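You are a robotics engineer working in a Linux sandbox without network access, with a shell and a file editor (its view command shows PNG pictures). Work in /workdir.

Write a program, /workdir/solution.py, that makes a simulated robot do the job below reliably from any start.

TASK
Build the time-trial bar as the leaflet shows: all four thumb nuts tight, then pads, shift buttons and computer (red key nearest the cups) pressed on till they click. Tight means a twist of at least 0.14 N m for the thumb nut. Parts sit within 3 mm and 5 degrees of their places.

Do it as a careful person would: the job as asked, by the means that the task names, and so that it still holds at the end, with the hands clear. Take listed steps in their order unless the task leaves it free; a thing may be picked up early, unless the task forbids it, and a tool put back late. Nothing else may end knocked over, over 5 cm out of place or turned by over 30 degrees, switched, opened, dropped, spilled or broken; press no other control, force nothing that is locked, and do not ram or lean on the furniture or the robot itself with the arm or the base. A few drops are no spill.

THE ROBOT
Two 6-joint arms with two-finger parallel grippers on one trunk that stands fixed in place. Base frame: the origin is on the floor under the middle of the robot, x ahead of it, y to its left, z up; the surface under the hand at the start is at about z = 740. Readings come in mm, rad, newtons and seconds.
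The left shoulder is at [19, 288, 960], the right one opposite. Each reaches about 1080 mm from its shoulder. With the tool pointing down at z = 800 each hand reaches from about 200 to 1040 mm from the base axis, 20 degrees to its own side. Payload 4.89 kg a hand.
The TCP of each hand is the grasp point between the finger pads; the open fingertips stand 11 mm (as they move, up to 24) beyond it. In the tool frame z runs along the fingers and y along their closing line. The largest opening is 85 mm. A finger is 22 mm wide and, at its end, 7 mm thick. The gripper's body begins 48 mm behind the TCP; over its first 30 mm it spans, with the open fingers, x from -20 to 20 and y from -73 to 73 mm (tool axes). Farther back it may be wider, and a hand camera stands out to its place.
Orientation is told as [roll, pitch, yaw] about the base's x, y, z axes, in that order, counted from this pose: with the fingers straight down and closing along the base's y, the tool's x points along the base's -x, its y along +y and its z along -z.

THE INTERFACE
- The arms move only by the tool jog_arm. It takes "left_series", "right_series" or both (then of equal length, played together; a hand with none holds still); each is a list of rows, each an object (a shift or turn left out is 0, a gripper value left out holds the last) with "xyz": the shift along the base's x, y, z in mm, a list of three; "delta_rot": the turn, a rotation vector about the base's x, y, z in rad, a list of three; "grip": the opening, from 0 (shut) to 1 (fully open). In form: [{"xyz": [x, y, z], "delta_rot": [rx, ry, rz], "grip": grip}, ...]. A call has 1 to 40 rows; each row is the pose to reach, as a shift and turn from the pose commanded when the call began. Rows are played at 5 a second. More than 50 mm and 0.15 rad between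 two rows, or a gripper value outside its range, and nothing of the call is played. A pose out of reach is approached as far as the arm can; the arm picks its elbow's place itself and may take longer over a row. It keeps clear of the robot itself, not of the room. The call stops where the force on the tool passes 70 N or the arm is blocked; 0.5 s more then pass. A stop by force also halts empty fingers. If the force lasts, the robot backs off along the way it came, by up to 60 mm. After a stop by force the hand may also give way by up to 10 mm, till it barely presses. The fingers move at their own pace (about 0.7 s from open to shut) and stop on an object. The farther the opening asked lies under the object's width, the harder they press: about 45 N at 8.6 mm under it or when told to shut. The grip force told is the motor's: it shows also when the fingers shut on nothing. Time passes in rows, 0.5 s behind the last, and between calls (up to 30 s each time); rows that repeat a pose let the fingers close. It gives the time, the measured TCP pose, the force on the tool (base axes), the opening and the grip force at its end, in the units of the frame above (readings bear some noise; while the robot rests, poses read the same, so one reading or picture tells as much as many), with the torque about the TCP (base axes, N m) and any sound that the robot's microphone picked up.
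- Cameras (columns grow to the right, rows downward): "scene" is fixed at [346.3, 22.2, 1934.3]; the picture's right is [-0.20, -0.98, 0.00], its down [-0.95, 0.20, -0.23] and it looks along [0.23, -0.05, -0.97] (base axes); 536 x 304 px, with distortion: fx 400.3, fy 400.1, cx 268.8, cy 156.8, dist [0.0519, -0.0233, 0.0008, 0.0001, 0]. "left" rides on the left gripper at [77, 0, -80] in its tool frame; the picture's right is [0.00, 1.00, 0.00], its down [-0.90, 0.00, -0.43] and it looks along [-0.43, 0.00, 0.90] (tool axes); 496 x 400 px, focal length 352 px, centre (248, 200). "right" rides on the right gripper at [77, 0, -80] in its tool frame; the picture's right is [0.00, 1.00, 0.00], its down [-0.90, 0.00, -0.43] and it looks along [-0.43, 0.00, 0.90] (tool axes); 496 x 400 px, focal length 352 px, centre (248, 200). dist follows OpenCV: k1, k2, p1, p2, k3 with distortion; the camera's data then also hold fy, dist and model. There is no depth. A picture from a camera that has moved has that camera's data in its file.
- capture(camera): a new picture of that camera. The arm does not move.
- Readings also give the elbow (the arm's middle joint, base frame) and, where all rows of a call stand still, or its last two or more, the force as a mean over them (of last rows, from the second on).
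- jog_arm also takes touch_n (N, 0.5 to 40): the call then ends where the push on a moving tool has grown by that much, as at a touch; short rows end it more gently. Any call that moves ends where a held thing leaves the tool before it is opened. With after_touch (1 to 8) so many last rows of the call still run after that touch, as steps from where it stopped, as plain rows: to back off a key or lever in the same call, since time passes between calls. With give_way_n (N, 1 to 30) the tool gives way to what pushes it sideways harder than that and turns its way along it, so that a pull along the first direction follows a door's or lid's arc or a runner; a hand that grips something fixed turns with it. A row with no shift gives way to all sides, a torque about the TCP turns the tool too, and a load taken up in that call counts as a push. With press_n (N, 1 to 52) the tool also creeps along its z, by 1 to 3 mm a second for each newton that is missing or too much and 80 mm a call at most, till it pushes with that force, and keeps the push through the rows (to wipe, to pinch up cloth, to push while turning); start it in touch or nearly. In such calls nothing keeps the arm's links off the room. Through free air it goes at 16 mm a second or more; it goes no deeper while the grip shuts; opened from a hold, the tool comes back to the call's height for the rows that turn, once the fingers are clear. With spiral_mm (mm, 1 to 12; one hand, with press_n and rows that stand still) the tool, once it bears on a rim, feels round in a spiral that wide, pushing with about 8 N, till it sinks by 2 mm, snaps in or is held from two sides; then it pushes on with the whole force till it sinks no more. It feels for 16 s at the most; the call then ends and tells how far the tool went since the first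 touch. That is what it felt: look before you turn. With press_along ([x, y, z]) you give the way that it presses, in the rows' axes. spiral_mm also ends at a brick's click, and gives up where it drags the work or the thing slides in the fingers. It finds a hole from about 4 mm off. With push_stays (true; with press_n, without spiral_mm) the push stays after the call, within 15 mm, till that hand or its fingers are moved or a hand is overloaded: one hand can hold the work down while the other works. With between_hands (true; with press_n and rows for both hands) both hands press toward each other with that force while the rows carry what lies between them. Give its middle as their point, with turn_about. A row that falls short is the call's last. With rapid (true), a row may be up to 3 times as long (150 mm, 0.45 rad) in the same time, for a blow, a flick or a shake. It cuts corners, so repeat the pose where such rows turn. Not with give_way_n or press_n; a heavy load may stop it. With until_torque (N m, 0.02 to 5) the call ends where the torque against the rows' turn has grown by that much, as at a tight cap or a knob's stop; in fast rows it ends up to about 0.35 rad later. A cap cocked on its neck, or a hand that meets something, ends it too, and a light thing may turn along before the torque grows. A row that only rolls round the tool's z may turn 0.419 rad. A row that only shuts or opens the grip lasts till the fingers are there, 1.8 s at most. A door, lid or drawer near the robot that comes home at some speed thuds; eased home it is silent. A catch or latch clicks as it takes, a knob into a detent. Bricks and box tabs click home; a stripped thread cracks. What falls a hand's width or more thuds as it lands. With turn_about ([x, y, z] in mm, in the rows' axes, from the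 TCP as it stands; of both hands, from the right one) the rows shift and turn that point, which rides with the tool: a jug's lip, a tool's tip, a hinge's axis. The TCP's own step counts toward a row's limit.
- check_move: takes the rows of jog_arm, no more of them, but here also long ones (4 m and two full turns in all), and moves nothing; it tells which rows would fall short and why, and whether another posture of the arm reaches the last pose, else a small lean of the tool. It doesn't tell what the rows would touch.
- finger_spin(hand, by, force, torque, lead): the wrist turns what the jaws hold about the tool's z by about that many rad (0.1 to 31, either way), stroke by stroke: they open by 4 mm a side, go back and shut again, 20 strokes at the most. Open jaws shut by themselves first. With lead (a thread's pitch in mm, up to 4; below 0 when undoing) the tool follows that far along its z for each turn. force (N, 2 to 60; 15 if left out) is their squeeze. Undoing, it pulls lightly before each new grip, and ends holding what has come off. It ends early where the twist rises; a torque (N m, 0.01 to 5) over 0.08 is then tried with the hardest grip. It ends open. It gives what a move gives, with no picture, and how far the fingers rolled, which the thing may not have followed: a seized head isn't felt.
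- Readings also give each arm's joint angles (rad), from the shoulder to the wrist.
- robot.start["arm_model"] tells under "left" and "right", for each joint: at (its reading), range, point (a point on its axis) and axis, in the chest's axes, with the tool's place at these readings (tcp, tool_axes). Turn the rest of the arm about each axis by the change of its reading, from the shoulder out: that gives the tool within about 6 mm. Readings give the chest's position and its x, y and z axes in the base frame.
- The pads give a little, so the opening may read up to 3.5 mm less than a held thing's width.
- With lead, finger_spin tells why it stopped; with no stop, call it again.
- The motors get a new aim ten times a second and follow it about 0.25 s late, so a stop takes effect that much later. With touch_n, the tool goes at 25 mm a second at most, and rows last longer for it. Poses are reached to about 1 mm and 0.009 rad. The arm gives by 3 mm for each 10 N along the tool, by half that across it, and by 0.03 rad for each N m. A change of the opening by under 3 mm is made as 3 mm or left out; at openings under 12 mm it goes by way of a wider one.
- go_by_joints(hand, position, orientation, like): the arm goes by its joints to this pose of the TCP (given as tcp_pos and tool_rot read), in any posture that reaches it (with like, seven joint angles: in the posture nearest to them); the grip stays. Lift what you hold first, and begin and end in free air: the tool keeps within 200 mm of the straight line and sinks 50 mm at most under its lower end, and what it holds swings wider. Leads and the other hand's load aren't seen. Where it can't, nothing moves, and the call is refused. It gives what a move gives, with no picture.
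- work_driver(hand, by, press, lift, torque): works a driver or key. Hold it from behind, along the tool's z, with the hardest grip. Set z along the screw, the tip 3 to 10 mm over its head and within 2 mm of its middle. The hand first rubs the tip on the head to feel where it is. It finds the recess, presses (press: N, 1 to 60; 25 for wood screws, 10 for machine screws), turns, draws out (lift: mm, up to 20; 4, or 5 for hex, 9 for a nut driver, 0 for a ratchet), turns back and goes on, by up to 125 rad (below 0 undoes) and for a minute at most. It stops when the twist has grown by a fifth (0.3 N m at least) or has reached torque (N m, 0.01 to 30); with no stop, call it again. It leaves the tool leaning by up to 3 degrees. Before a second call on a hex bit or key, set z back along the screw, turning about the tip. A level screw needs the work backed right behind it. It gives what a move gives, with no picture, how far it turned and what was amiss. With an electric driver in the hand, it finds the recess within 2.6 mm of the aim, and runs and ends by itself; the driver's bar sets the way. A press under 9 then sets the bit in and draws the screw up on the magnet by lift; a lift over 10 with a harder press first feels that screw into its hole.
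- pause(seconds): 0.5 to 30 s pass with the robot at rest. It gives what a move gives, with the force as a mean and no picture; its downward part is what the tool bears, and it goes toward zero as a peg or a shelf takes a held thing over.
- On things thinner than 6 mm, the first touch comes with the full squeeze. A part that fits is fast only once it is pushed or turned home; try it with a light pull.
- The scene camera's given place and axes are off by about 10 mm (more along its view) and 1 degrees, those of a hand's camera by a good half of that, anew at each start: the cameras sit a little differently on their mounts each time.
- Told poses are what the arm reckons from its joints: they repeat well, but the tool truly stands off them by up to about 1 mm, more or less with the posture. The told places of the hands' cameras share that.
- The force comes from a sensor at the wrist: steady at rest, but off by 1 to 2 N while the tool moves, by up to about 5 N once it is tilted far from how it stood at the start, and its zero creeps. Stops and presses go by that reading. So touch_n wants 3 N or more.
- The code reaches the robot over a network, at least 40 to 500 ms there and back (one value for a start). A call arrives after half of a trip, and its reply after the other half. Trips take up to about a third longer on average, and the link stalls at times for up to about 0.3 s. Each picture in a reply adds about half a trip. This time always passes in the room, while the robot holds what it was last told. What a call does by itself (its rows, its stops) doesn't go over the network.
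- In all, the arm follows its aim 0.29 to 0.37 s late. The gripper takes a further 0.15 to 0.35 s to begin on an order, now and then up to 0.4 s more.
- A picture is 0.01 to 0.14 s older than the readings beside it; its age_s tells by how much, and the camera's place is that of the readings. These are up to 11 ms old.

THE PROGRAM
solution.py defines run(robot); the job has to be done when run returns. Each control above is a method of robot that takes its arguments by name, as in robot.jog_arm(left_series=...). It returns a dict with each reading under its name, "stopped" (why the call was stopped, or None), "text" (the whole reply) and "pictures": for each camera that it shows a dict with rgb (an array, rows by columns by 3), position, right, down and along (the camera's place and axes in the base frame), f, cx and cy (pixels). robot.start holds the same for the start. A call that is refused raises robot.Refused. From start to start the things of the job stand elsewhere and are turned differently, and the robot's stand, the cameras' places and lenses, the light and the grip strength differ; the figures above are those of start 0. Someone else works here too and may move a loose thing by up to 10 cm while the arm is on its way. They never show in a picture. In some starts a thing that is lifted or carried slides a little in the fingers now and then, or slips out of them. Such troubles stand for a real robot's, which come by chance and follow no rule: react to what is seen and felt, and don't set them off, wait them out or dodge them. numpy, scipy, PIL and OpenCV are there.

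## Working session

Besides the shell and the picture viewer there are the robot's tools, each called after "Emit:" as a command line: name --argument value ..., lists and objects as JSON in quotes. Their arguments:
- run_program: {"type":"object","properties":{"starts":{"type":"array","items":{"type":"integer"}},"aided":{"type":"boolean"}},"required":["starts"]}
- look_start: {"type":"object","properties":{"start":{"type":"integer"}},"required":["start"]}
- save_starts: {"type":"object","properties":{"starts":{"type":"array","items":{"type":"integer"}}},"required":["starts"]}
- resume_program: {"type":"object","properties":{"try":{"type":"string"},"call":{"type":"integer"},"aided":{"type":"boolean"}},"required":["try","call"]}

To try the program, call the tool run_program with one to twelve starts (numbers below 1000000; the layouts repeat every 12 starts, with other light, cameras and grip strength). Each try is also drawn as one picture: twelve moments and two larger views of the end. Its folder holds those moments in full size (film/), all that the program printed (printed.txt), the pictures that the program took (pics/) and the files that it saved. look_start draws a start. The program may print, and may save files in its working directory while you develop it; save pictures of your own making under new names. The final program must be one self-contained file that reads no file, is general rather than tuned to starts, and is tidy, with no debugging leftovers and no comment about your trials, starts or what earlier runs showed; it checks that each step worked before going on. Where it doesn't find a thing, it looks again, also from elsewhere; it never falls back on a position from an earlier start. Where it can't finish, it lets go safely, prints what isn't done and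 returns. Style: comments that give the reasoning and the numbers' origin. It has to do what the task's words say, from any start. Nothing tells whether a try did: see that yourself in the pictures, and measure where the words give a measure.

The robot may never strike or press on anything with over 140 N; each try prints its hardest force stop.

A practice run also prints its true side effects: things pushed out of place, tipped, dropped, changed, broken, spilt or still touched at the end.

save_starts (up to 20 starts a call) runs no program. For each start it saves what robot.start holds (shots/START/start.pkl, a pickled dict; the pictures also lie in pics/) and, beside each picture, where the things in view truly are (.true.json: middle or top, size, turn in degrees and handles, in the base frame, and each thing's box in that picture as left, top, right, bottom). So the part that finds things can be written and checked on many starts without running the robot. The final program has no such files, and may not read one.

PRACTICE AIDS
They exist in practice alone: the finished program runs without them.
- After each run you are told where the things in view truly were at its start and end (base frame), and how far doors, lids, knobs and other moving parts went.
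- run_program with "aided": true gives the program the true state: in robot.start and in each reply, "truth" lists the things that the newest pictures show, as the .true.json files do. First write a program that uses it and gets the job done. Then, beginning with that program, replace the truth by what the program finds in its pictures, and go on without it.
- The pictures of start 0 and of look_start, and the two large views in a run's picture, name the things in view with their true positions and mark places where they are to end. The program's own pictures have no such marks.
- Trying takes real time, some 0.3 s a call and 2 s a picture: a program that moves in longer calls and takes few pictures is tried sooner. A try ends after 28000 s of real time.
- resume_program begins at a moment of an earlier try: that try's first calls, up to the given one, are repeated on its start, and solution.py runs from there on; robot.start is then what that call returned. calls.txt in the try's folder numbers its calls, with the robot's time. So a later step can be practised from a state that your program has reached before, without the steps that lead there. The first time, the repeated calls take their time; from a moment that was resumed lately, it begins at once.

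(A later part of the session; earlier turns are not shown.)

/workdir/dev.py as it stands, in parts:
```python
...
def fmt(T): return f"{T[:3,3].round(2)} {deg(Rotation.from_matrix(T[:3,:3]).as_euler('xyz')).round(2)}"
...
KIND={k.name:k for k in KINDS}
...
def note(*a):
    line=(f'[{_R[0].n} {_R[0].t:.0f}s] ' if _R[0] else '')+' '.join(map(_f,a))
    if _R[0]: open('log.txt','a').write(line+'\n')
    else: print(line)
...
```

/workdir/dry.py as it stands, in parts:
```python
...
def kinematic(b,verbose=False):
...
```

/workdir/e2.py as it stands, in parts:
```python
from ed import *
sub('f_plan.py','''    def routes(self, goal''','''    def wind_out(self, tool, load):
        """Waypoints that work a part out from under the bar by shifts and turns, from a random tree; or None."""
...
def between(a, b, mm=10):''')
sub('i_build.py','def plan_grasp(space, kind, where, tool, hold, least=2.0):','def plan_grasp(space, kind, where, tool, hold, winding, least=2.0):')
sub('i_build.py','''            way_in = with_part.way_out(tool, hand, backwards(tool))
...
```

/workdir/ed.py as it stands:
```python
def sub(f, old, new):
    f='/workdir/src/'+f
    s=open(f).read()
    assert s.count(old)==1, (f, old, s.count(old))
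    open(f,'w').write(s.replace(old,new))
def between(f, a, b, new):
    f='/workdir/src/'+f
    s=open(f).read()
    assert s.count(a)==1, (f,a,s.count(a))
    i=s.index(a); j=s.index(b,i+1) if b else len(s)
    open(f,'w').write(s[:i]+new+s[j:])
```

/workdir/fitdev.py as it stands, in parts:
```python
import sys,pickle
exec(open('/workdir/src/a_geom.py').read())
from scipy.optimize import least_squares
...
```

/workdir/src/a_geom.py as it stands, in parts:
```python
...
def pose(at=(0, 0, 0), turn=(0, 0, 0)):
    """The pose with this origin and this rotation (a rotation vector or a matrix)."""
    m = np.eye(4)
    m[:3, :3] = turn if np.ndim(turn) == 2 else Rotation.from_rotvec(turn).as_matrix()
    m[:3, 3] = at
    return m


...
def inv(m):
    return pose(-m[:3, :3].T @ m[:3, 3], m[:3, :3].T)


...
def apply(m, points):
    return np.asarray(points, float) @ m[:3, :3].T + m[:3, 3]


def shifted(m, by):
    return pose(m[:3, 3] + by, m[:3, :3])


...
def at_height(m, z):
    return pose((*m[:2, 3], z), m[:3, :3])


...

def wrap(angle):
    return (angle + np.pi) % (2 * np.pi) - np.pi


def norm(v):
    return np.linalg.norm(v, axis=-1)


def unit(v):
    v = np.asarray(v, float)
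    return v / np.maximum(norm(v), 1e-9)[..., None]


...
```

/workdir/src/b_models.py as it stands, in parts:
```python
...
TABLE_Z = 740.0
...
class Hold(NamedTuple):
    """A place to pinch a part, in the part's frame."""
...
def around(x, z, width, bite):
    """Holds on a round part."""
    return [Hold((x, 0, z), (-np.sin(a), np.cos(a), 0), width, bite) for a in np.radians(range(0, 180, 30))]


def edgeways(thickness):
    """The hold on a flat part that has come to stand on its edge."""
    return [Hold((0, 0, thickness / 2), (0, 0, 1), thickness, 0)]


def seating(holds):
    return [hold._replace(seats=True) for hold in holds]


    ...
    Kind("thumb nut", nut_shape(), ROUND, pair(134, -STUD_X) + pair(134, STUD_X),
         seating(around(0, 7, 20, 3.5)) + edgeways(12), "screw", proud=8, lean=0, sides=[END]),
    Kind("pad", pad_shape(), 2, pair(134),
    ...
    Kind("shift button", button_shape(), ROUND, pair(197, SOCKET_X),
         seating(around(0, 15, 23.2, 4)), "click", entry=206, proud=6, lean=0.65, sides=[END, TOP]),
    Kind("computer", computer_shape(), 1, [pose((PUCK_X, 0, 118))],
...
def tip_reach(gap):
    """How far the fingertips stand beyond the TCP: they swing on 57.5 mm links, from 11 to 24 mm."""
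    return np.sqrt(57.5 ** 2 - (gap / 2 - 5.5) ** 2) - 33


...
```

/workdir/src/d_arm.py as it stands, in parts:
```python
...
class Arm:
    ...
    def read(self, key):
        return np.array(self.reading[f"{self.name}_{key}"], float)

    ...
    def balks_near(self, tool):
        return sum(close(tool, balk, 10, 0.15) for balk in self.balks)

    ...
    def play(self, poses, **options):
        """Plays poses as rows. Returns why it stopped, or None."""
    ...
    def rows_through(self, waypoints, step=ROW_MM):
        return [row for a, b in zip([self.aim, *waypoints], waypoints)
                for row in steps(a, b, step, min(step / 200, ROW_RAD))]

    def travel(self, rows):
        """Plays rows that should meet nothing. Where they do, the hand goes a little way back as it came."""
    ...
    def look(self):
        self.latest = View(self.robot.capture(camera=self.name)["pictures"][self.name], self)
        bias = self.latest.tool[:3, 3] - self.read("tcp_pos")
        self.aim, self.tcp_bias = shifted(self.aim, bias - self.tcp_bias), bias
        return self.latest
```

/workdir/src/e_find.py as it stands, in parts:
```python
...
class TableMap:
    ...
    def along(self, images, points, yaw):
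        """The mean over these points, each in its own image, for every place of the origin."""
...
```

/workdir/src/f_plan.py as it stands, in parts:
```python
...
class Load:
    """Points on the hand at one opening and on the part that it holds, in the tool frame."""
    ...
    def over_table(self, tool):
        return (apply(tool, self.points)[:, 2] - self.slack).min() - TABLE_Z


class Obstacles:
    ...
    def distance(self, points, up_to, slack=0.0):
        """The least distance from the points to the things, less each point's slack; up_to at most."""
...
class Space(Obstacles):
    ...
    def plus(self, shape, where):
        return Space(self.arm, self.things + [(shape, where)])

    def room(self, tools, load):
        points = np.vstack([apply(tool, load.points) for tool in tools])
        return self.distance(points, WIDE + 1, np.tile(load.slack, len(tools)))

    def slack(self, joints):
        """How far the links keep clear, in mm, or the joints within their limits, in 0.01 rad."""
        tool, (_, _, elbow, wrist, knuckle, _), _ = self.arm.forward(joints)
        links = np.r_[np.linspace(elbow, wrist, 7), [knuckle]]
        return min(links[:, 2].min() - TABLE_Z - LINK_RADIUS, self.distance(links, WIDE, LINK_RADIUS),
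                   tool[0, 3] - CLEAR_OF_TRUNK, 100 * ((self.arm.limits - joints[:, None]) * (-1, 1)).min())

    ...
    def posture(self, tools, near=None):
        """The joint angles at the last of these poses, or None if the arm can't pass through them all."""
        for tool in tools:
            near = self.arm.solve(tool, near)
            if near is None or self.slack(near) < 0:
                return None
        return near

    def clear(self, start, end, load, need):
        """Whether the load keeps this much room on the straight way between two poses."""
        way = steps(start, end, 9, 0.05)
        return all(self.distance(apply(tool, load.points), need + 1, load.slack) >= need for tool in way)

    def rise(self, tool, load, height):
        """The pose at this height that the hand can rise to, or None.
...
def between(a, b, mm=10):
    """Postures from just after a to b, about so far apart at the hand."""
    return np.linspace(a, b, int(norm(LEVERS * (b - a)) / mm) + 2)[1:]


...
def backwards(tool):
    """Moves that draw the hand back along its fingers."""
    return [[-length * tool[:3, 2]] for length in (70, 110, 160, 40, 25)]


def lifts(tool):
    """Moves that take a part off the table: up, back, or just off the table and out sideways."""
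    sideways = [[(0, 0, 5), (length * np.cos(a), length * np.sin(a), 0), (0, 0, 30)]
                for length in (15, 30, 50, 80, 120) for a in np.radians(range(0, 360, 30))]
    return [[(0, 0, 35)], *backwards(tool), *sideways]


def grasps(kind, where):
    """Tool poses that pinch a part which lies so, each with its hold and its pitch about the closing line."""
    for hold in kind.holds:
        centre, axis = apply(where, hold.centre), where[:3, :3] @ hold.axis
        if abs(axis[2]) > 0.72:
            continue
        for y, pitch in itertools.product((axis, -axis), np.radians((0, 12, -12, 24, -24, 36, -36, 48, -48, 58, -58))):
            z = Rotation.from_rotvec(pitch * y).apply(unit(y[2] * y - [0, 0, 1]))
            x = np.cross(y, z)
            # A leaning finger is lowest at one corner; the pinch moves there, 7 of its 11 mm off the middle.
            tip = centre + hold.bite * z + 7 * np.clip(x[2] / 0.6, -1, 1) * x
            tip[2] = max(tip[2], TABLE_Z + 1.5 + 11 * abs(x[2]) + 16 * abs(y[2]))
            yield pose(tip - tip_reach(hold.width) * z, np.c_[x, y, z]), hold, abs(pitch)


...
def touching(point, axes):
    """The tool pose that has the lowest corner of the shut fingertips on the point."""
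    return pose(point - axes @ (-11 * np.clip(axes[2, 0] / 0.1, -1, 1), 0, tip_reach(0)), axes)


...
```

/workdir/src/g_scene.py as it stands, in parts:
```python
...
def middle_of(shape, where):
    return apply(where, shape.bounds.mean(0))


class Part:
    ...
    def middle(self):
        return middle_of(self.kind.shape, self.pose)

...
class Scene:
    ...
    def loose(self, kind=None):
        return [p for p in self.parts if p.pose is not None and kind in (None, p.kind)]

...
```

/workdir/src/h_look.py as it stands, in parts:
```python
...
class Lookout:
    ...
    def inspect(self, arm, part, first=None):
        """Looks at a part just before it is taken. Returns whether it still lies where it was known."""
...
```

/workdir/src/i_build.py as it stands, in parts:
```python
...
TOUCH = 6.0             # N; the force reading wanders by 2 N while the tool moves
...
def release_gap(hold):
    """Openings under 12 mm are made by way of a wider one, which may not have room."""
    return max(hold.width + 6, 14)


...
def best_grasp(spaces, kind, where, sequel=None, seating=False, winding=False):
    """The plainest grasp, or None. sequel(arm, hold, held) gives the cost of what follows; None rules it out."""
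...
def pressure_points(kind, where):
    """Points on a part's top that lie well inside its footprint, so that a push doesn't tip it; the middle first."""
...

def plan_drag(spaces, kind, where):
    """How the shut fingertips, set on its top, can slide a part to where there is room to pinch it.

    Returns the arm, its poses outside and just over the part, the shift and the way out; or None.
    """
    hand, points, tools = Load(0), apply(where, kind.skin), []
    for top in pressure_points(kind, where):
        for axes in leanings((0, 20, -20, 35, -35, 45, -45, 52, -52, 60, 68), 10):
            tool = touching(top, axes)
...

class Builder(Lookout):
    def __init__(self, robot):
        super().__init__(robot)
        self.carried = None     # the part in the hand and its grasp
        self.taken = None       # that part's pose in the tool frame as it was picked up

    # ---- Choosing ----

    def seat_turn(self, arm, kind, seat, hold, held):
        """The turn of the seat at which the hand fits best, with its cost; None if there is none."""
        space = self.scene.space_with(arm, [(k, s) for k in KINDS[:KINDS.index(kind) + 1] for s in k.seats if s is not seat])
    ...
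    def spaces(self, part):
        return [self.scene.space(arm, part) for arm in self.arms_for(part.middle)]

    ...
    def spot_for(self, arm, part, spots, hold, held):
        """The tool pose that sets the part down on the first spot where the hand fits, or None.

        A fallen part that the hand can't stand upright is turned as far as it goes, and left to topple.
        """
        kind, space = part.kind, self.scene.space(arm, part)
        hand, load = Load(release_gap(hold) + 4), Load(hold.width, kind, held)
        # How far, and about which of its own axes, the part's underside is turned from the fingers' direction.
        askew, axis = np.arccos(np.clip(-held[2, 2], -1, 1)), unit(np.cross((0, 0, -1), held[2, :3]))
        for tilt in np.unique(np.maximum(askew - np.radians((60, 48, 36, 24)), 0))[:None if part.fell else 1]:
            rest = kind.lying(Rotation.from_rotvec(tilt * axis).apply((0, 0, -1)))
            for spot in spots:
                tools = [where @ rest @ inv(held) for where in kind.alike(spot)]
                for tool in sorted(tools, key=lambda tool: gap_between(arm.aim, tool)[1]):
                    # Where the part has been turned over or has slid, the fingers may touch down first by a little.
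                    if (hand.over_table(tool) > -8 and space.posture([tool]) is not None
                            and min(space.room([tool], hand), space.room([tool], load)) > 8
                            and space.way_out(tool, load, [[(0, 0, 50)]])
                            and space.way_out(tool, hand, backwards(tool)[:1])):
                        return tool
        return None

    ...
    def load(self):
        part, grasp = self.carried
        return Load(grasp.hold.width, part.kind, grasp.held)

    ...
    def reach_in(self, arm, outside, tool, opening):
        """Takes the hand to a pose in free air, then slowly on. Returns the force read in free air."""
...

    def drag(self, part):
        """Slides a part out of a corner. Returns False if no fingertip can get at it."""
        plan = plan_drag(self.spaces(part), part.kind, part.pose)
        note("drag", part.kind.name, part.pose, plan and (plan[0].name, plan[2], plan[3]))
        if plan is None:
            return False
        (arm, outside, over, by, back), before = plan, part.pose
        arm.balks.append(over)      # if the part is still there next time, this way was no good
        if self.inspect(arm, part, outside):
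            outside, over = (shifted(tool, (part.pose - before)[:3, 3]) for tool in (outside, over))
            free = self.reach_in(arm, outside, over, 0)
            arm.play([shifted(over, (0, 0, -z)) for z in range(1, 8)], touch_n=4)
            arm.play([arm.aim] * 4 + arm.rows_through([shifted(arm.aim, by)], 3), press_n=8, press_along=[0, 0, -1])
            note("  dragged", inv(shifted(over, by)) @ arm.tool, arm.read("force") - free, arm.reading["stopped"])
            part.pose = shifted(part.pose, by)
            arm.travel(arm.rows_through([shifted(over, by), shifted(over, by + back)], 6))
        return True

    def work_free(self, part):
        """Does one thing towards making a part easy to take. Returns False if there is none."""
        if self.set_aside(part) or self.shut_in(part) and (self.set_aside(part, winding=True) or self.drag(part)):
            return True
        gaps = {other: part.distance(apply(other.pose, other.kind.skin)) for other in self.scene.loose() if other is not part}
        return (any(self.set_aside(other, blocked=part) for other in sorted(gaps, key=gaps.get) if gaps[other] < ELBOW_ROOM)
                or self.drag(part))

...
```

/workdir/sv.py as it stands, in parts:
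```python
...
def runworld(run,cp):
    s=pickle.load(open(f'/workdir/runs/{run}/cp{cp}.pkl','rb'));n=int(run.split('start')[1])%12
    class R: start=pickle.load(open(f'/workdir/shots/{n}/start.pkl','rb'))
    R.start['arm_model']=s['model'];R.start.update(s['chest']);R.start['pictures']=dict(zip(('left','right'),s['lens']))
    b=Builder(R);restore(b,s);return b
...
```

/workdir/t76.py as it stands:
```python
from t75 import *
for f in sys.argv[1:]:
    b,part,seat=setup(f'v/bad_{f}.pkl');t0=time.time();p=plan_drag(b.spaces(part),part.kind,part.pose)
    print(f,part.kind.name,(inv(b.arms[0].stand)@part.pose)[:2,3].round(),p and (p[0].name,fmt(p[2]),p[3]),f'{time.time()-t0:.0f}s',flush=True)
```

```bash
cd /workdir && python3 - <<'E'
from ed import *
sub('b_models.py','''def seating(holds):''','''def aslant(z, width):
    """Holds from corner to corner of a round part that lies on its side."""
    return [Hold((0, 0, z), (0, 0.68, side * 0.733), width, 0) for side in (1, -1)]


def seating(holds):''')
sub('b_models.py','''seating(around(0, 7, 20, 3.5)) + edgeways(12), "screw"''','''seating(around(0, 7, 20, 3.5)) + edgeways(12) + aslant(6, 22.4),
         "screw"''')
sub('b_models.py','''seating(around(0, 15, 23.2, 4)), "click"''','''seating(around(0, 15, 23.2, 4)) + edgeways(22) + aslant(11.7, 28),
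         "click"''')
sub('f_plan.py','''np.radians((0, 12, -12, 24, -24, 36, -36, 48, -48, 58, -58))''','''np.radians((0, 12, -12, 24, -24, 36, -36, 48, -48, 58, -58, 65))''')
sub('i_build.py','''        for tilt in np.unique(np.maximum(askew - np.radians((60, 48, 36, 24)), 0))[:None if part.fell else 1]:''','''        for tilt in np.unique(np.maximum(askew - np.radians((60, 48, 36, 24)), 0))[:None if part.fell else 1]:''')
E
cat > t77.py <<'E'
from dry import *
for run,cp in (('035_start84',1070),('035_start89',812)):
    b=runworld(run,cp);part=b.scene.loose(KIND['shift button'])[0];part.fell=True;kinematic(b,True);t0=time.time()
    print(run,fmt(inv(b.arms[0].stand)@part.pose))
    for w in (False,True):
        g=best_grasp(b.spaces(part),part.kind,part.pose,winding=w);print(g and (g.arm.name,g.hold,fmt(part.pose@inv(g.held)),g.room,len(g.way_out)))
    print(b.work_free(part),time.time()-t0)
E
python3 t77.py
```

```text
035_start84 [  5.13 160.24  11.33] [  25.35   89.83 -114.09]
None
None
    set aside shift button [654.03 126.23 751.73] [   3.5    89.96 -135.91] 3 False
    set aside shift button [654.03 126.23 751.73] [   3.5    89.96 -135.91] 3 False
    drag shift button [654.03 126.23 751.73] [   3.5    89.96 -135.91] None
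    drag shift button [654.03 126.23 751.73] [   3.5    89.96 -135.91] None
False 18.53116202354431
035_start89 [152.59 177.4   11.54] [  71.05   89.97 -153.05]
('left', Hold(centre=(0, 0, 11.7), axis=(0, 0.68, 0.733), width=28, bite=0, seats=False), '[895.06 164.12 772.93] [179.97 -47.99 -91.17]', np.float64(3.032637963203188), 1)
('left', Hold(centre=(0, 0, 11.7), axis=(0, 0.68, 0.733), width=28, bite=0, seats=False), '[895.06 164.12 772.93] [179.97 -47.99 -91.17]', np.float64(3.032637963203188), 1)
    set aside shift button [903.19 142.94 751.75] [ -7.8   89.96 128.16] 3 True
[shift button left [0.0, 0.0, 12.0] t48 r3.1]      detour 5
      take shift button left hold[0.0, 0.0, 12.0] tilt 47.99 room 3.08 1
      gripped 28.00 0.1 [0. 0. 0.] [0. 0. 0.] [-0.  0.  0.]
>True 13.516614198684692
```

```bash
cd /workdir && cat > t78.py <<'E'
from dry import *
b=runworld('035_start84',1070);part=b.scene.loose(KIND['shift button'])[0];kind,where=part.kind,part.pose;S=b.arms[0].stand
for tool,hold,pitch in grasps(kind,where):
    if pitch<.8: continue
    sp=b.spaces(part);hand=Load(release_gap(hold)+1)
    r=sp[0].room([tool],hand)
    if r>-6:
        P=apply(tool,hand.points);d=np.min([bd.distance(apply(inv(T),P),20) for bd,T in sp[0].things],0)-hand.slack;k=d.argmin()
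        print(np.round(hold.axis,2),hold.width,round(deg(pitch)),'dir',tool[:3,2].round(2),'cam',round(tool[2,0],2),'room',round(r,1),hand.points[k].round(),apply(inv(S),P[k]).round(),'table',round(hand.over_table(tool),1),'with',round(sp[0].plus(kind.shape,where).room([tool],hand),1),[s.posture([tool]) is not None for s in sp])
E
python3 t78.py
```

```text
[0 0 1] 22 65 dir [ 0.59 -0.69 -0.42] cam 0.91 room -3.5 [ 19. -12. -30.] [-19. 190.  58.] table 8.3 with -3.5 [False, True]
[0.   0.68 0.73] 28 58 dir [ 0.84 -0.1  -0.53] cam 0.85 room -3.1 [ 19. -27. -24.] [-28. 182.  59.] table 8.7 with -3.1 [False, True]
[0.   0.68 0.73] 28 65 dir [ 0.9  -0.1  -0.42] cam 0.91 room 1.1 [ 19. -38. -24.] [-32. 194.  55.] table 8.4 with 1.1 [False, False]
[0.   0.68 0.73] 28 58 dir [ 0.84 -0.1  -0.53] cam -0.85 room -3.0 [-19.  24. -24.] [-27. 180.  59.] table -4.3 with -3.0 [True, True]
[ 0.    0.68 -0.73] 28 65 dir [-0.04 -0.91 -0.42] cam 0.91 room -3.8 [ 19. -45. -34.] [ 43. 192.  59.] table 8.4 with -3.8 [True, False]
```

```bash
cd /workdir && python3 - <<'E'
from ed import *
between('f_plan.py','''        for y, pitch in itertools.product((axis, -axis), np.radians((0, 12''','''

def leanings(''','''        for y, pitch in itertools.product((axis, -axis), np.radians((0, 12, -12, 24, -24, 36, -36, 48, -48, 58, -58, 65))):
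            z = Rotation.from_rotvec(pitch * y).apply(unit(y[2] * y - [0, 0, 1]))
            x = np.cross(y, z)
            # A leaning finger is lowest at one corner; the pinch moves there, 7 of its 11 mm off the middle.
            # Under the wing, a finger that leans far may have to lie lower than that.
            for off_middle in (7, 0) if abs(pitch) > 0.9 else (7,):
                tip = centre + hold.bite * z + off_middle * np.clip(x[2] / 0.6, -1, 1) * x
                tip[2] = max(tip[2], TABLE_Z + 1.5 + 11 * abs(x[2]) + 16 * abs(y[2]))
                yield pose(tip - tip_reach(hold.width) * z, np.c_[x, y, z]), hold, abs(pitch)
''')
E
python3 t78.py; python3 t77.py; python3 -c "
import pickle,numpy as np
s=pickle.load(open('shots/0/start.pkl','rb'));print(np.round(s['arm_model']['left']['range'],2))"
```

```text
[0 0 1] 22 58 dir [ 0.55 -0.64 -0.53] cam 0.85 room -4.2 [ 19. -12. -35.] [-21. 192.  59.] table 2.6 with -4.2 [True, True]
[0 0 1] 22 65 dir [ 0.59 -0.69 -0.42] cam 0.91 room -3.5 [ 19. -12. -30.] [-19. 190.  58.] table 8.3 with -3.5 [False, True]
[0 0 1] 22 65 dir [ 0.59 -0.69 -0.42] cam 0.91 room 2.6 [ 19. -12. -35.] [-24. 196.  54.] table 1.9 with 2.6 [False, True]
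[0 0 1] 22 58 dir [ 0.55 -0.64 -0.53] cam -0.85 room -2.8 [-19.  10. -44.] [-26. 196.  64.] table -10.0 with -2.8 [True, True]
[0.   0.68 0.73] 28 58 dir [ 0.84 -0.1  -0.53] cam 0.85 room -3.1 [ 19. -27. -24.] [-28. 182.  59.] table 8.7 with -3.1 [False, True]
[0.   0.68 0.73] 28 58 dir [ 0.84 -0.1  -0.53] cam 0.85 room 0.9 [ 19. -27. -24.] [-31. 183.  53.] table 2.7 with 0.9 [False, True]
[0.   0.68 0.73] 28 65 dir [ 0.9  -0.1  -0.42] cam 0.91 room 1.1 [ 19. -38. -24.] [-32. 194.  55.] table 8.4 with 1.1 [False, False]
[0.   0.68 0.73] 28 65 dir [ 0.9  -0.1  -0.42] cam 0.91 room 5.4 [ 19. -27. -24.] [-36. 183.  49.] table 2.0 with 3.4 [False, False]
[0.   0.68 0.73] 28 58 dir [ 0.84 -0.1  -0.53] cam -0.85 room -3.0 [-19.  24. -24.] [-27. 180.  59.] table -4.3 with -3.0 [True, True]
[0.   0.68 0.73] 28 58 dir [ 0.84 -0.1  -0.53] cam -0.85 room 1.9 [-19.  24. -24.] [-31. 180.  53.] table -10.2 with 1.9 [False, True]
[ 0.    0.68 -0.73] 28 58 dir [-0.03 -0.85 -0.53] cam -0.85 room -4.1 [-19.  39. -36.] [ 37. 191.  59.] table -10.2 with -4.1 [True, False]
[ 0.    0.68 -0.73] 28 58 dir [-0.03 -0.85 -0.53] cam 0.85 room -4.2 [ 19. -46. -36.] [ 44. 191.  59.] table 2.7 with -4.2 [True, False]
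[ 0.    0.68 -0.73] 28 65 dir [-0.04 -0.91 -0.42] cam 0.91 room -3.8 [ 19. -45. -34.] [ 43. 192.  59.] table 8.4 with -3.8 [True, False]
[ 0.    0.68 -0.73] 28 65 dir [-0.04 -0.91 -0.42] cam 0.91 room 3.0 [ 19. -45. -34.] [ 43. 195.  53.] table 2.0 with 2.8 [True, False]
035_start84 [  5.13 160.24  11.33] [  25.35   89.83 -114.09]
None
None
    set aside shift button [654.03 126.23 751.73] [   3.5    89.96 -135.91] 3 False
    set aside shift button [654.03 126.23 751.73] [   3.5    89.96 -135.91] 3 False
    drag shift button [654.03 126.23 751.73] [   3.5    89.96 -135.91] None
    drag shift button [654.03 126.23 751.73] [   3.5    89.96 -135.91] None
False 20.271621465682983
035_start89 [152.59 177.4   11.54] [  71.05   89.97 -153.05]
('left', Hold(centre=(0, 0, 11.7), axis=(0, 0.68, 0.733), width=28, bite=0, seats=False), '[895.06 164.12 772.93] [179.97 -47.99 -91.17]', np.float64(3.032637963203188), 1)
('left', Hold(centre=(0, 0, 11.7), axis=(0, 0.68, 0.733), width=28, bite=0, seats=False), '[895.06 164.12 772.93] [179.97 -47.99 -91.17]', np.float64(3.032637963203188), 1)
    set aside shift button [903.19 142.94 751.75] [ -7.8   89.96 128.16] 3 True
[shift button left [0.0, 0.0, 12.0] t48 r3.1]      detour 5
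      take shift button left hold[0.0, 0.0, 12.0] tilt 47.99 room 3.08 1
      gripped 28.00 0.1 [0. 0. 0.] [0. 0. 0.] [-0.  0.  0.]
>True 13.883177280426025
[[-2.97  2.97]
 [-1.66  1.95]
 [ 0.    0.  ]
 [ 0.03  2.86]
 [-1.15  4.76]
 [-2.97  2.97]
 [-3.05  3.05]]
```

```bash
cd /workdir && cat > t79.py <<'E'
from dry import *
b=runworld('035_start84',1070);part=b.scene.loose(KIND['shift button'])[0];kind,where=part.kind,part.pose;S=b.arms[0].stand
for tool,hold,pitch in grasps(kind,where):
  for sp in b.spaces(part):
    hand=Load(release_gap(hold)+1);wp=sp.plus(kind.shape,where)
    room=min(wp.room([tool], hand) + 0.5, sp.room([tool], hand), sp.room([tool], Load(hold.width)))
    if room>2 and hand.over_table(tool)>.5 and sp.posture([tool]) is not None:
        print(sp.arm.name,hold.width,room,sp.posture([tool]),sp.slack(sp.posture([tool])))
        need=min(NEAR,wp.room([tool],hand)-.5)
        for (by,) in backwards(tool):
            e=shifted(tool,by);print('  ',round(norm(by)),wp.clear(tool,e,hand,need),round(wp.room([e],hand),1),wp.posture([tool,e]),wp.rise(e,hand,OVERHEAD) is not None,[round(wp.room([shifted(tool,by*s)],hand),1) for s in np.linspace(0,1,9)])
E
python3 t79.py
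```

```text
left 28 2.8893549828383707 [-0.12  0.83  1.85  2.34  0.46  1.2 ] 11.452282800966534
   70 True 16.0 None False [np.float64(2.8), np.float64(3.3), np.float64(4.0), np.float64(7.0), np.float64(12.2), np.float64(12.3), np.float64(12.1), np.float64(13.4), 16.0]
   110 True 16.0 None False [np.float64(2.8), np.float64(3.6), np.float64(7.7), np.float64(11.9), np.float64(12.0), 16.0, 16.0, 16.0, 16.0]
   160 False -9.6 None False [np.float64(2.8), np.float64(4.4), np.float64(12.3), np.float64(13.0), 16.0, 16.0, 16.0, np.float64(8.5), np.float64(-9.6)]
   40 True 12.3 None False [np.float64(2.8), np.float64(3.1), np.float64(3.4), np.float64(3.7), np.float64(4.4), np.float64(6.3), np.float64(9.1), np.float64(12.2), np.float64(12.3)]
   25 True 6.3 [-0.16  0.79  1.85  2.24  0.48  1.12] False [np.float64(2.8), np.float64(3.1), np.float64(3.1), np.float64(3.4), np.float64(3.5), np.float64(3.7), np.float64(4.1), np.float64(5.0), np.float64(6.3)]
```

```bash
cd /workdir && python3 - <<'E'
from ed import *
between('i_build.py','def plan_drag(spaces, kind, where):','''

class Builder(Lookout):''','''class Slide(NamedTuple):
    """A move of the shut fingertips that takes a part along."""
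    arm: Arm
    outside: np.ndarray     # the tool's pose in free air
    start: np.ndarray       # and just short of the part
    by: np.ndarray
    back: np.ndarray        # the shift that takes the hand out again
    on_top: bool            # whether they press on its top, or else push it from behind


def plan_slide(spaces, kind, where):
    """How a part can be slid to where there is room to pinch it, or None."""
    hand, points, middle = Load(0), apply(where, kind.skin), middle_of(kind.shape, where)
    all_axes = leanings((0, 20, -20, 35, -35, 45, -45, 52, -52, 60, 65), 10)
    need = min(2.0, spaces[0].distance(points, 3) - 0.5)

    def usable(tools):
        tools = [tool for tool in tools if hand.over_table(tool) > 1.5 and spaces[0].room([tool], hand) > 3]
        options = [(space, tool) for tool in tools for space in spaces if space.posture([tool]) is not None]
        return sorted(options, key=lambda option: option[0].arm.balks_near(option[1]))

    @functools.cache
    def behind(angle):
        # The end of a leaning finger overhangs its lowest corner by up to 16 mm.
        way = heading(angle)
        point = np.r_[(middle + way * (((points - middle) @ way).min() - 16))[:2], TABLE_Z + 2.5]
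        return usable(touching(point, axes) for axes in all_axes if axes[:, 2] @ way > 0.7)

    def slides(on_top, angle, by):
        for space, tool in above if on_top else behind(angle):
            start = shifted(tool, (0, 0, 3 * on_top))
            way_in = (space.clear(tool, shifted(tool, by), hand, 3) and space.plus(kind.shape, where).room([start], hand) > 1
                      and space.way_out(start, hand, backwards(tool)))
            way_out = way_in and space.way_out(shifted(start, by), hand, [[(0, 0, 25)], *backwards(tool)])
            if way_out:
                yield Slide(space.arm, way_in[-1], start, by, (way_out[-1] - shifted(start, by))[:3, 3], on_top)

    above = usable(touching(top, axes) for top in pressure_points(kind, where) for axes in all_axes)
    # The shortest way, and rather towards the robot. The part may lag behind the fingers, so two
    # thirds of the way should do as well. The last resort is any move at all, and a fresh look.
    for shares, on_top in itertools.product(((0.67, 1), (1,), ()), (True, False)):
        lengths = (25, 45, 70, 110, 160) if shares else (70, 45, 35, 25)
        for length, angle in itertools.product(lengths, sorted(range(0, 360, 15), key=lambda a: abs(a - 180))):
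            by = length * heading(angle)
            if all(spaces[0].distance(points + s * by, 3) >= need for s in np.linspace(0, 1, 16)):
                slide = next(slides(on_top, angle, by), None)
                if slide and all(best_grasp(spaces, kind, shifted(where, s * by)) for s in shares):
                    return slide
    return None
''')
sub('a_geom.py','''def wrap(angle):''','''def heading(degrees):
    return np.array([np.cos(np.radians(degrees)), np.sin(np.radians(degrees)), 0])


def wrap(angle):''')
sub('f_plan.py','''    sideways = [[(0, 0, 5), (length * np.cos(a), length * np.sin(a), 0), (0, 0, 30)]
                for length in (15, 30, 50, 80, 120) for a in np.radians(range(0, 360, 30))]''','''    sideways = [[(0, 0, 5), length * heading(a), (0, 0, 30)] for length in (15, 30, 50, 80, 120) for a in range(0, 360, 30)]''')
sub('b_models.py','''Hold((x, 0, z), (-np.sin(a), np.cos(a), 0), width, bite) for a in np.radians(range(0, 180, 30))]''','''Hold((x, 0, z), heading(a), width, bite) for a in range(90, 270, 30)]''')
between('i_build.py','''    def drag(self, part):''','''    def work_free(self, part):''','''    def slide(self, part):
        """Slides a part out of a corner. Returns False if no fingertip can get at it."""
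        plan = plan_slide(self.spaces(part), part.kind, part.pose)
        note("drag", part.kind.name, part.pose, plan and (plan[0].name, plan[2], plan[3], plan[5]))
        if plan is None:
            return False
        arm, before = plan.arm, part.middle
        arm.balks.append(plan.start)        # if the part is still there next time, this way was no good
        if self.inspect(arm, part, plan.outside):
            outside, start = (shifted(tool, (part.middle - before) * [1, 1, 0]) for tool in (plan.outside, plan.start))
            free = self.reach_in(arm, outside, start, 0)
            if plan.on_top:
                arm.play([shifted(start, (0, 0, -z)) for z in range(1, 8)], touch_n=4)
            feel = {"press_n": 8, "press_along": [0, 0, -1]} if plan.on_top else {"touch_n": 2 * TOUCH}
            arm.play([arm.aim] * 4 + arm.rows_through([shifted(arm.aim, plan.by)], 3), **feel)
            note("  dragged", inv(shifted(start, plan.by)) @ arm.tool, arm.read("force") - free, arm.reading["stopped"])
            part.pose, end = shifted(part.pose, plan.by), at_height(arm.aim, start[2, 3])
            arm.travel(arm.rows_through([end, shifted(end, plan.back)], 6))
        return True

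''')
s=open('src/i_build.py').read();s=s.replace('self.drag(part)','self.slide(part)');open('src/i_build.py','w').write(s)
E
sed -i 's/plan_drag/plan_slide/; s/(p\[0\].name,fmt(p\[2\]),p\[3\])/(p[0].name,fmt(p[2]),p[3],p[5])/' t76.py
(OMP_NUM_THREADS=1 timeout 500 python3 t76.py 1_3 2_3 1_1 > o1.txt 2>&1 & OMP_NUM_THREADS=1 timeout 500 python3 t77.py > o2.txt 2>&1; wait); cat o1.txt o2.txt
```

```text
1_3 shift button [ 22. 187.] ('left', '[671.11 290.64 766.09] [180.  52. 100.]', array([ -0., -25.,   0.]), False) 22s
2_3 shift button [27. 86.] None 2s
1_1 thumb nut [ 1. 84.] None 2s
035_start84 [  5.13 160.24  11.33] [  25.35   89.83 -114.09]
None
None
    set aside shift button [654.03 126.23 751.73] [   3.5    89.96 -135.91] 3 False
    set aside shift button [654.03 126.23 751.73] [   3.5    89.96 -135.91] 3 False
    drag shift button [654.03 126.23 751.73] [   3.5    89.96 -135.91] None
    drag shift button [654.03 126.23 751.73] [   3.5    89.96 -135.91] None
False 25.463071823120117
035_start89 [152.59 177.4   11.54] [  71.05   89.97 -153.05]
('left', Hold(centre=(0, 0, 11.7), axis=(0, 0.68, 0.733), width=28, bite=0, seats=False), '[895.06 164.12 772.93] [179.97 -47.99 -91.17]', np.float64(3.032637963203188), 1)
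('left', Hold(centre=(0, 0, 11.7), axis=(0, 0.68, 0.733), width=28, bite=0, seats=False), '[895.06 164.12 772.93] [179.97 -47.99 -91.17]', np.float64(3.032637963203188), 1)
    set aside shift button [903.19 142.94 751.75] [ -7.8   89.96 128.16] 3 True
[shift button left [0.0, 0.0, 12.0] t48 r3.1]      detour 5
      take shift button left hold[0.0, 0.0, 12.0] tilt 47.99 room 3.08 1
      gripped 28.00 0.1 [0. 0. 0.] [0. 0. 0.] [-0.  0.  0.]
>True 12.868011951446533
```

```bash
cd /workdir && ls && wc -l src/*.py && cat wrapper.py && cat exp_inj.py && cat dev.py
```

```text
__pycache__
ba.py
cal005.npy
cal005b.npy
cal12.pkl
dev.py
drops.py
dry.py
e1.py
e2.py
e3.py
e4.py
ed.py
exp.py
exp_cm.py
exp_drop.py
exp_inj.py
exp_t.py
fitdev.py
lg.sh
lib0.py
mont.py
ms.py
o1.txt
o2.txt
pics
rect.py
resume.txt
runs
shots
solution.py
src
src_bak_020
src_bak_025
src_bak_030
src_bak_034
start0
survey_test.py
sv.py
t1.py
t10.py
t2.py
t20.py
t21.py
t22.py
t23.py
t24.py
t25.py
t26.py
t27.py
t28.py
t29.py
t3.py
t30.py
t31.py
t32.py
t33.py
t34.py
t35.py
t36.py
t37.py
t38.py
t39.py
t4.py
t40.py
t41.py
t42.py
t43.py
t44.py
t45.py
t46.py
t47.py
t5.py
t50.py
t51.py
t52.py
t53.py
t54.py
t55.py
t56.py
t57.py
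t6.py
t60.py
t61.py
t62.py
t63.py
t64.py
t65.py
t7.py
t70.py
t71.py
t72.py
t73.py
t74.py
t75.py
t76.py
t77.py
t78.py
t79.py
t8.py
t9.py
v
wrapper.py
   264 src/a_geom.py
   242 src/b_models.py
   236 src/c_vision.py
   204 src/d_arm.py
   181 src/e_find.py
   277 src/f_plan.py
   194 src/g_scene.py
   222 src/h_look.py
   625 src/i_build.py
  2445 total
import sys
sys.path.insert(0,'/workdir')
import dev
def run(robot):
    dev.main(robot)
import sys; sys.path.insert(0,'/workdir')
from dev import *
import dev
P={'thumb nut':.3,'shift button':.6,'computer':1,'pad':.8}
def run(robot):
    rng=np.random.default_rng(int(abs(robot.start['left_tcp_pos'][0]*100)));done=set();plain=Builder.carry
    def carry(b,goal):
        part,g=b.carried;arm=g.arm
        if part not in done:
            done.add(part)
            if rng.random()<P.get(part.kind.name,.15):
                rows=next(b.scene.space(arm).routes(goal,b.load()),None)
                if rows and len(rows)>5:
                    k=int(rng.integers(1,len(rows)-3));R=arm.as_rows(rows[:k+4]);R[k]['grip']=min(1,(g.hold.width+12)/85);arm.jog(R)
                    note('INJECT',part.kind.name,k,len(rows));raise Trouble('injected drop')
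        return plain(b,goal)
    Builder.carry=carry
    ptc=Builder.press_till_click
    Builder.press_till_click=lambda b,arm,most:ptc(b,arm,12 if most==36 and rng.random()<.5 else most)
    dev.main(robot)
import pickle,time,glob,os
for _f in sorted(glob.glob('/workdir/src/*.py')): exec(compile(open(_f).read(),_f,'exec'))
np.set_printoptions(precision=2,suppress=True,linewidth=160)
rad=np.radians;deg=np.degrees
def fmt(T): return f"{T[:3,3].round(2)} {deg(Rotation.from_matrix(T[:3,:3]).as_euler('xyz')).round(2)}"
def overlay(v,items,sc=2,crop=False,g=.7,flip=True):
    im=cv2.resize((255*(v.rgb[:,:,::-1]/255.)**g).astype(np.uint8),None,fx=sc,fy=sc,interpolation=cv2.INTER_CUBIC);al=[]
    for sh,T in items:
        idx,_=sh.edges_seen(apply(inv(T),v.camera[:3,3]));uv=(v.project(apply(T,sh.points[idx]))+.5)*sc-.5;al.append(uv)
        for a in uv:
            if abs(a).max()<1e4: cv2.circle(im,(int(a[0]*8),int(a[1]*8)),6,(0,255,0),-1,cv2.LINE_AA,3)
    if crop:
        uv=np.vstack(al);lo=np.maximum(uv.min(0)-30,0).astype(int);hi=(uv.max(0)+30).astype(int);im=im[lo[1]:hi[1],lo[0]:hi[0]]
    return np.ascontiguousarray(im[::-1,::-1]) if flip else im
def stack(rows,f='/workdir/v/a.png'):
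    R=[]
    for r in rows:
        H=max(i.shape[0] for i in r);R.append(np.hstack([cv2.copyMakeBorder(i,0,H-i.shape[0],0,4,0) for i in r]))
    W=max(i.shape[1] for i in R);cv2.imwrite(f,np.vstack([cv2.copyMakeBorder(i,0,4,0,W-i.shape[1],0) for i in R]))
def sheet(ims,cols,f='/workdir/v/a.png'): stack([ims[i:i+cols] for i in range(0,len(ims),cols)],f)
def truth_pose(t):
    kind={'tall red riser':'red riser','short silver riser':'silver riser','blue bridge':'bridge','bar extension':'extension','white arm cup':'cup','thumb nut':'thumb nut','grey arm pad':'pad','orange shift button':'shift button','bike computer':'computer'}.get(t['name'])
    if kind is None: return None,None
    T=flat(*t['centre'][:2],740,rad(t['yaw']+90))@pose(({'bridge':-33,'extension':-62}.get(kind,0),0,0))
    return kind,T
def toolat(x,y,z,yaw=0,pitch=0): return pose((x,y,z),Rotation.from_euler('xyz',(0,-pitch,yaw)).as_matrix()@DOWN)
class FakeArm:
    def __init__(s): s.gap=85;s.camera_error=np.eye(4);s.offset=np.zeros(3)

KIND={k.name:k for k in KINDS}
SHAPES={k.name:k.shape for k in KINDS}

_T0=time.time();_R=[None]
class Rec:
    def __init__(s,r): s.r=r;s.start=r.start;s.n=0;s.Refused=r.Refused;s.t=0;_R[0]=s
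    def __getattr__(s,k):
        def f(**kw):
            s.n+=1;o=getattr(s.r,k)(**kw);s.t=o.get('time',s.t);s.last=o;return o
        return f
def _f(x):
    if isinstance(x,np.ndarray) and x.shape==(4,4): return fmt(x)
    if isinstance(x,(float,np.floating)): return f'{x:.2f}'
    if isinstance(x,Hold): return f'hold{np.round(x.centre).tolist()}'
    if isinstance(x,tuple): return ' '.join(map(_f,x))
    return str(x)[:110]
def note(*a):
    line=(f'[{_R[0].n} {_R[0].t:.0f}s] ' if _R[0] else '')+' '.join(map(_f,a))
    if _R[0]: open('log.txt','a').write(line+'\n')
    else: print(line)
def keep(view,items,tag):
    if _R[0]: cv2.imwrite(f'k{_R[0].n:04d}_{tag}.jpg',overlay(view,items,sc=1.5))
def state(b):
    sc=b.scene
    return dict(model=b.arms[0].robot.start['arm_model'],chest={k:b.arms[0].robot.start[k] for k in('chest position','chest axes')},lens=[a.lens for a in b.arms],stand=[a.stand for a in b.arms],err=[a.camera_error for a in b.arms],bias=[a.tcp_bias for a in b.arms],offset=[a.offset for a in b.arms],
      parts=[(p.pose,None if p.seat is None else [i for i,s in enumerate(p.kind.seats) if s is p.seat][0],p.last) for p in sc.parts],leaflets=[T for _,T in sc.leaflets],walls=[b.corners for b,_ in sc.walls],clutter=[b.corners for b,_ in sc.clutter],low=sc.low,high=sc.high,
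      parked={a.name:[s.corners for s in bd.solids] for a,(bd,_) in sc.parked.items()},busy=b.busy and b.busy.name)
def checkpoint(b):
    import resource;note("  rss",resource.getrusage(0).ru_maxrss//1024)
    if _R[0]: pickle.dump(state(b),open(f'cp{_R[0].n}.pkl','wb'))
def restore(b,s):
    sc=b.scene;I=np.eye(4)
    for a,S,e in zip(b.arms,s['stand'],s['err']): a.stand=S;a.camera_error=e
    for a,e in zip(b.arms,s.get('offset',())): a.offset=e
    for a,e in zip(b.arms,s.get('bias',())): a.tcp_bias=e;a.aim=a.tool
    for p,(T,i,last) in zip(sc.parts,s['parts']): p.pose=T;p.seat=None if i is None else p.kind.seats[i];p.last=last
    sc.leaflets=[(LEAFLET,T) for T in s['leaflets']];sc.walls=[(Body([np.where((c<500)&(np.ptp(c[:,1])<1500)&(np.arange(3)==0),-2000,c)]),I) for c in s['walls']];sc.clutter=[(Body([c]),I) for c in s['clutter']];sc.low=s['low'];sc.high=s['high']
    for a in b.arms:
        if a.name in s.get('parked',{}): sc.parked[a]=(Body(s['parked'][a.name]),I)
        if s.get('busy')==a.name: b.busy=a
def resumed(robot,f):
    s=pickle.load(open(f,'rb'));r=Rec(robot);r.start=dict(robot.start);r.start['arm_model']=s['model'];r.start.update(s['chest']);r.start['pictures']=dict(zip(('left','right'),s['lens']));r.n=int(f.split('cp')[-1][:-4])
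    return r,s
def main(robot):
    if 'left' in (robot.start.get('pictures') or {}) and 'scene' in robot.start['pictures']: return run(Rec(robot))
    r,s=resumed(robot,'/workdir/'+open('/workdir/resume.txt').read().strip())
    def survey(b): restore(b,s)
    Builder.survey=survey
    run(r)
```

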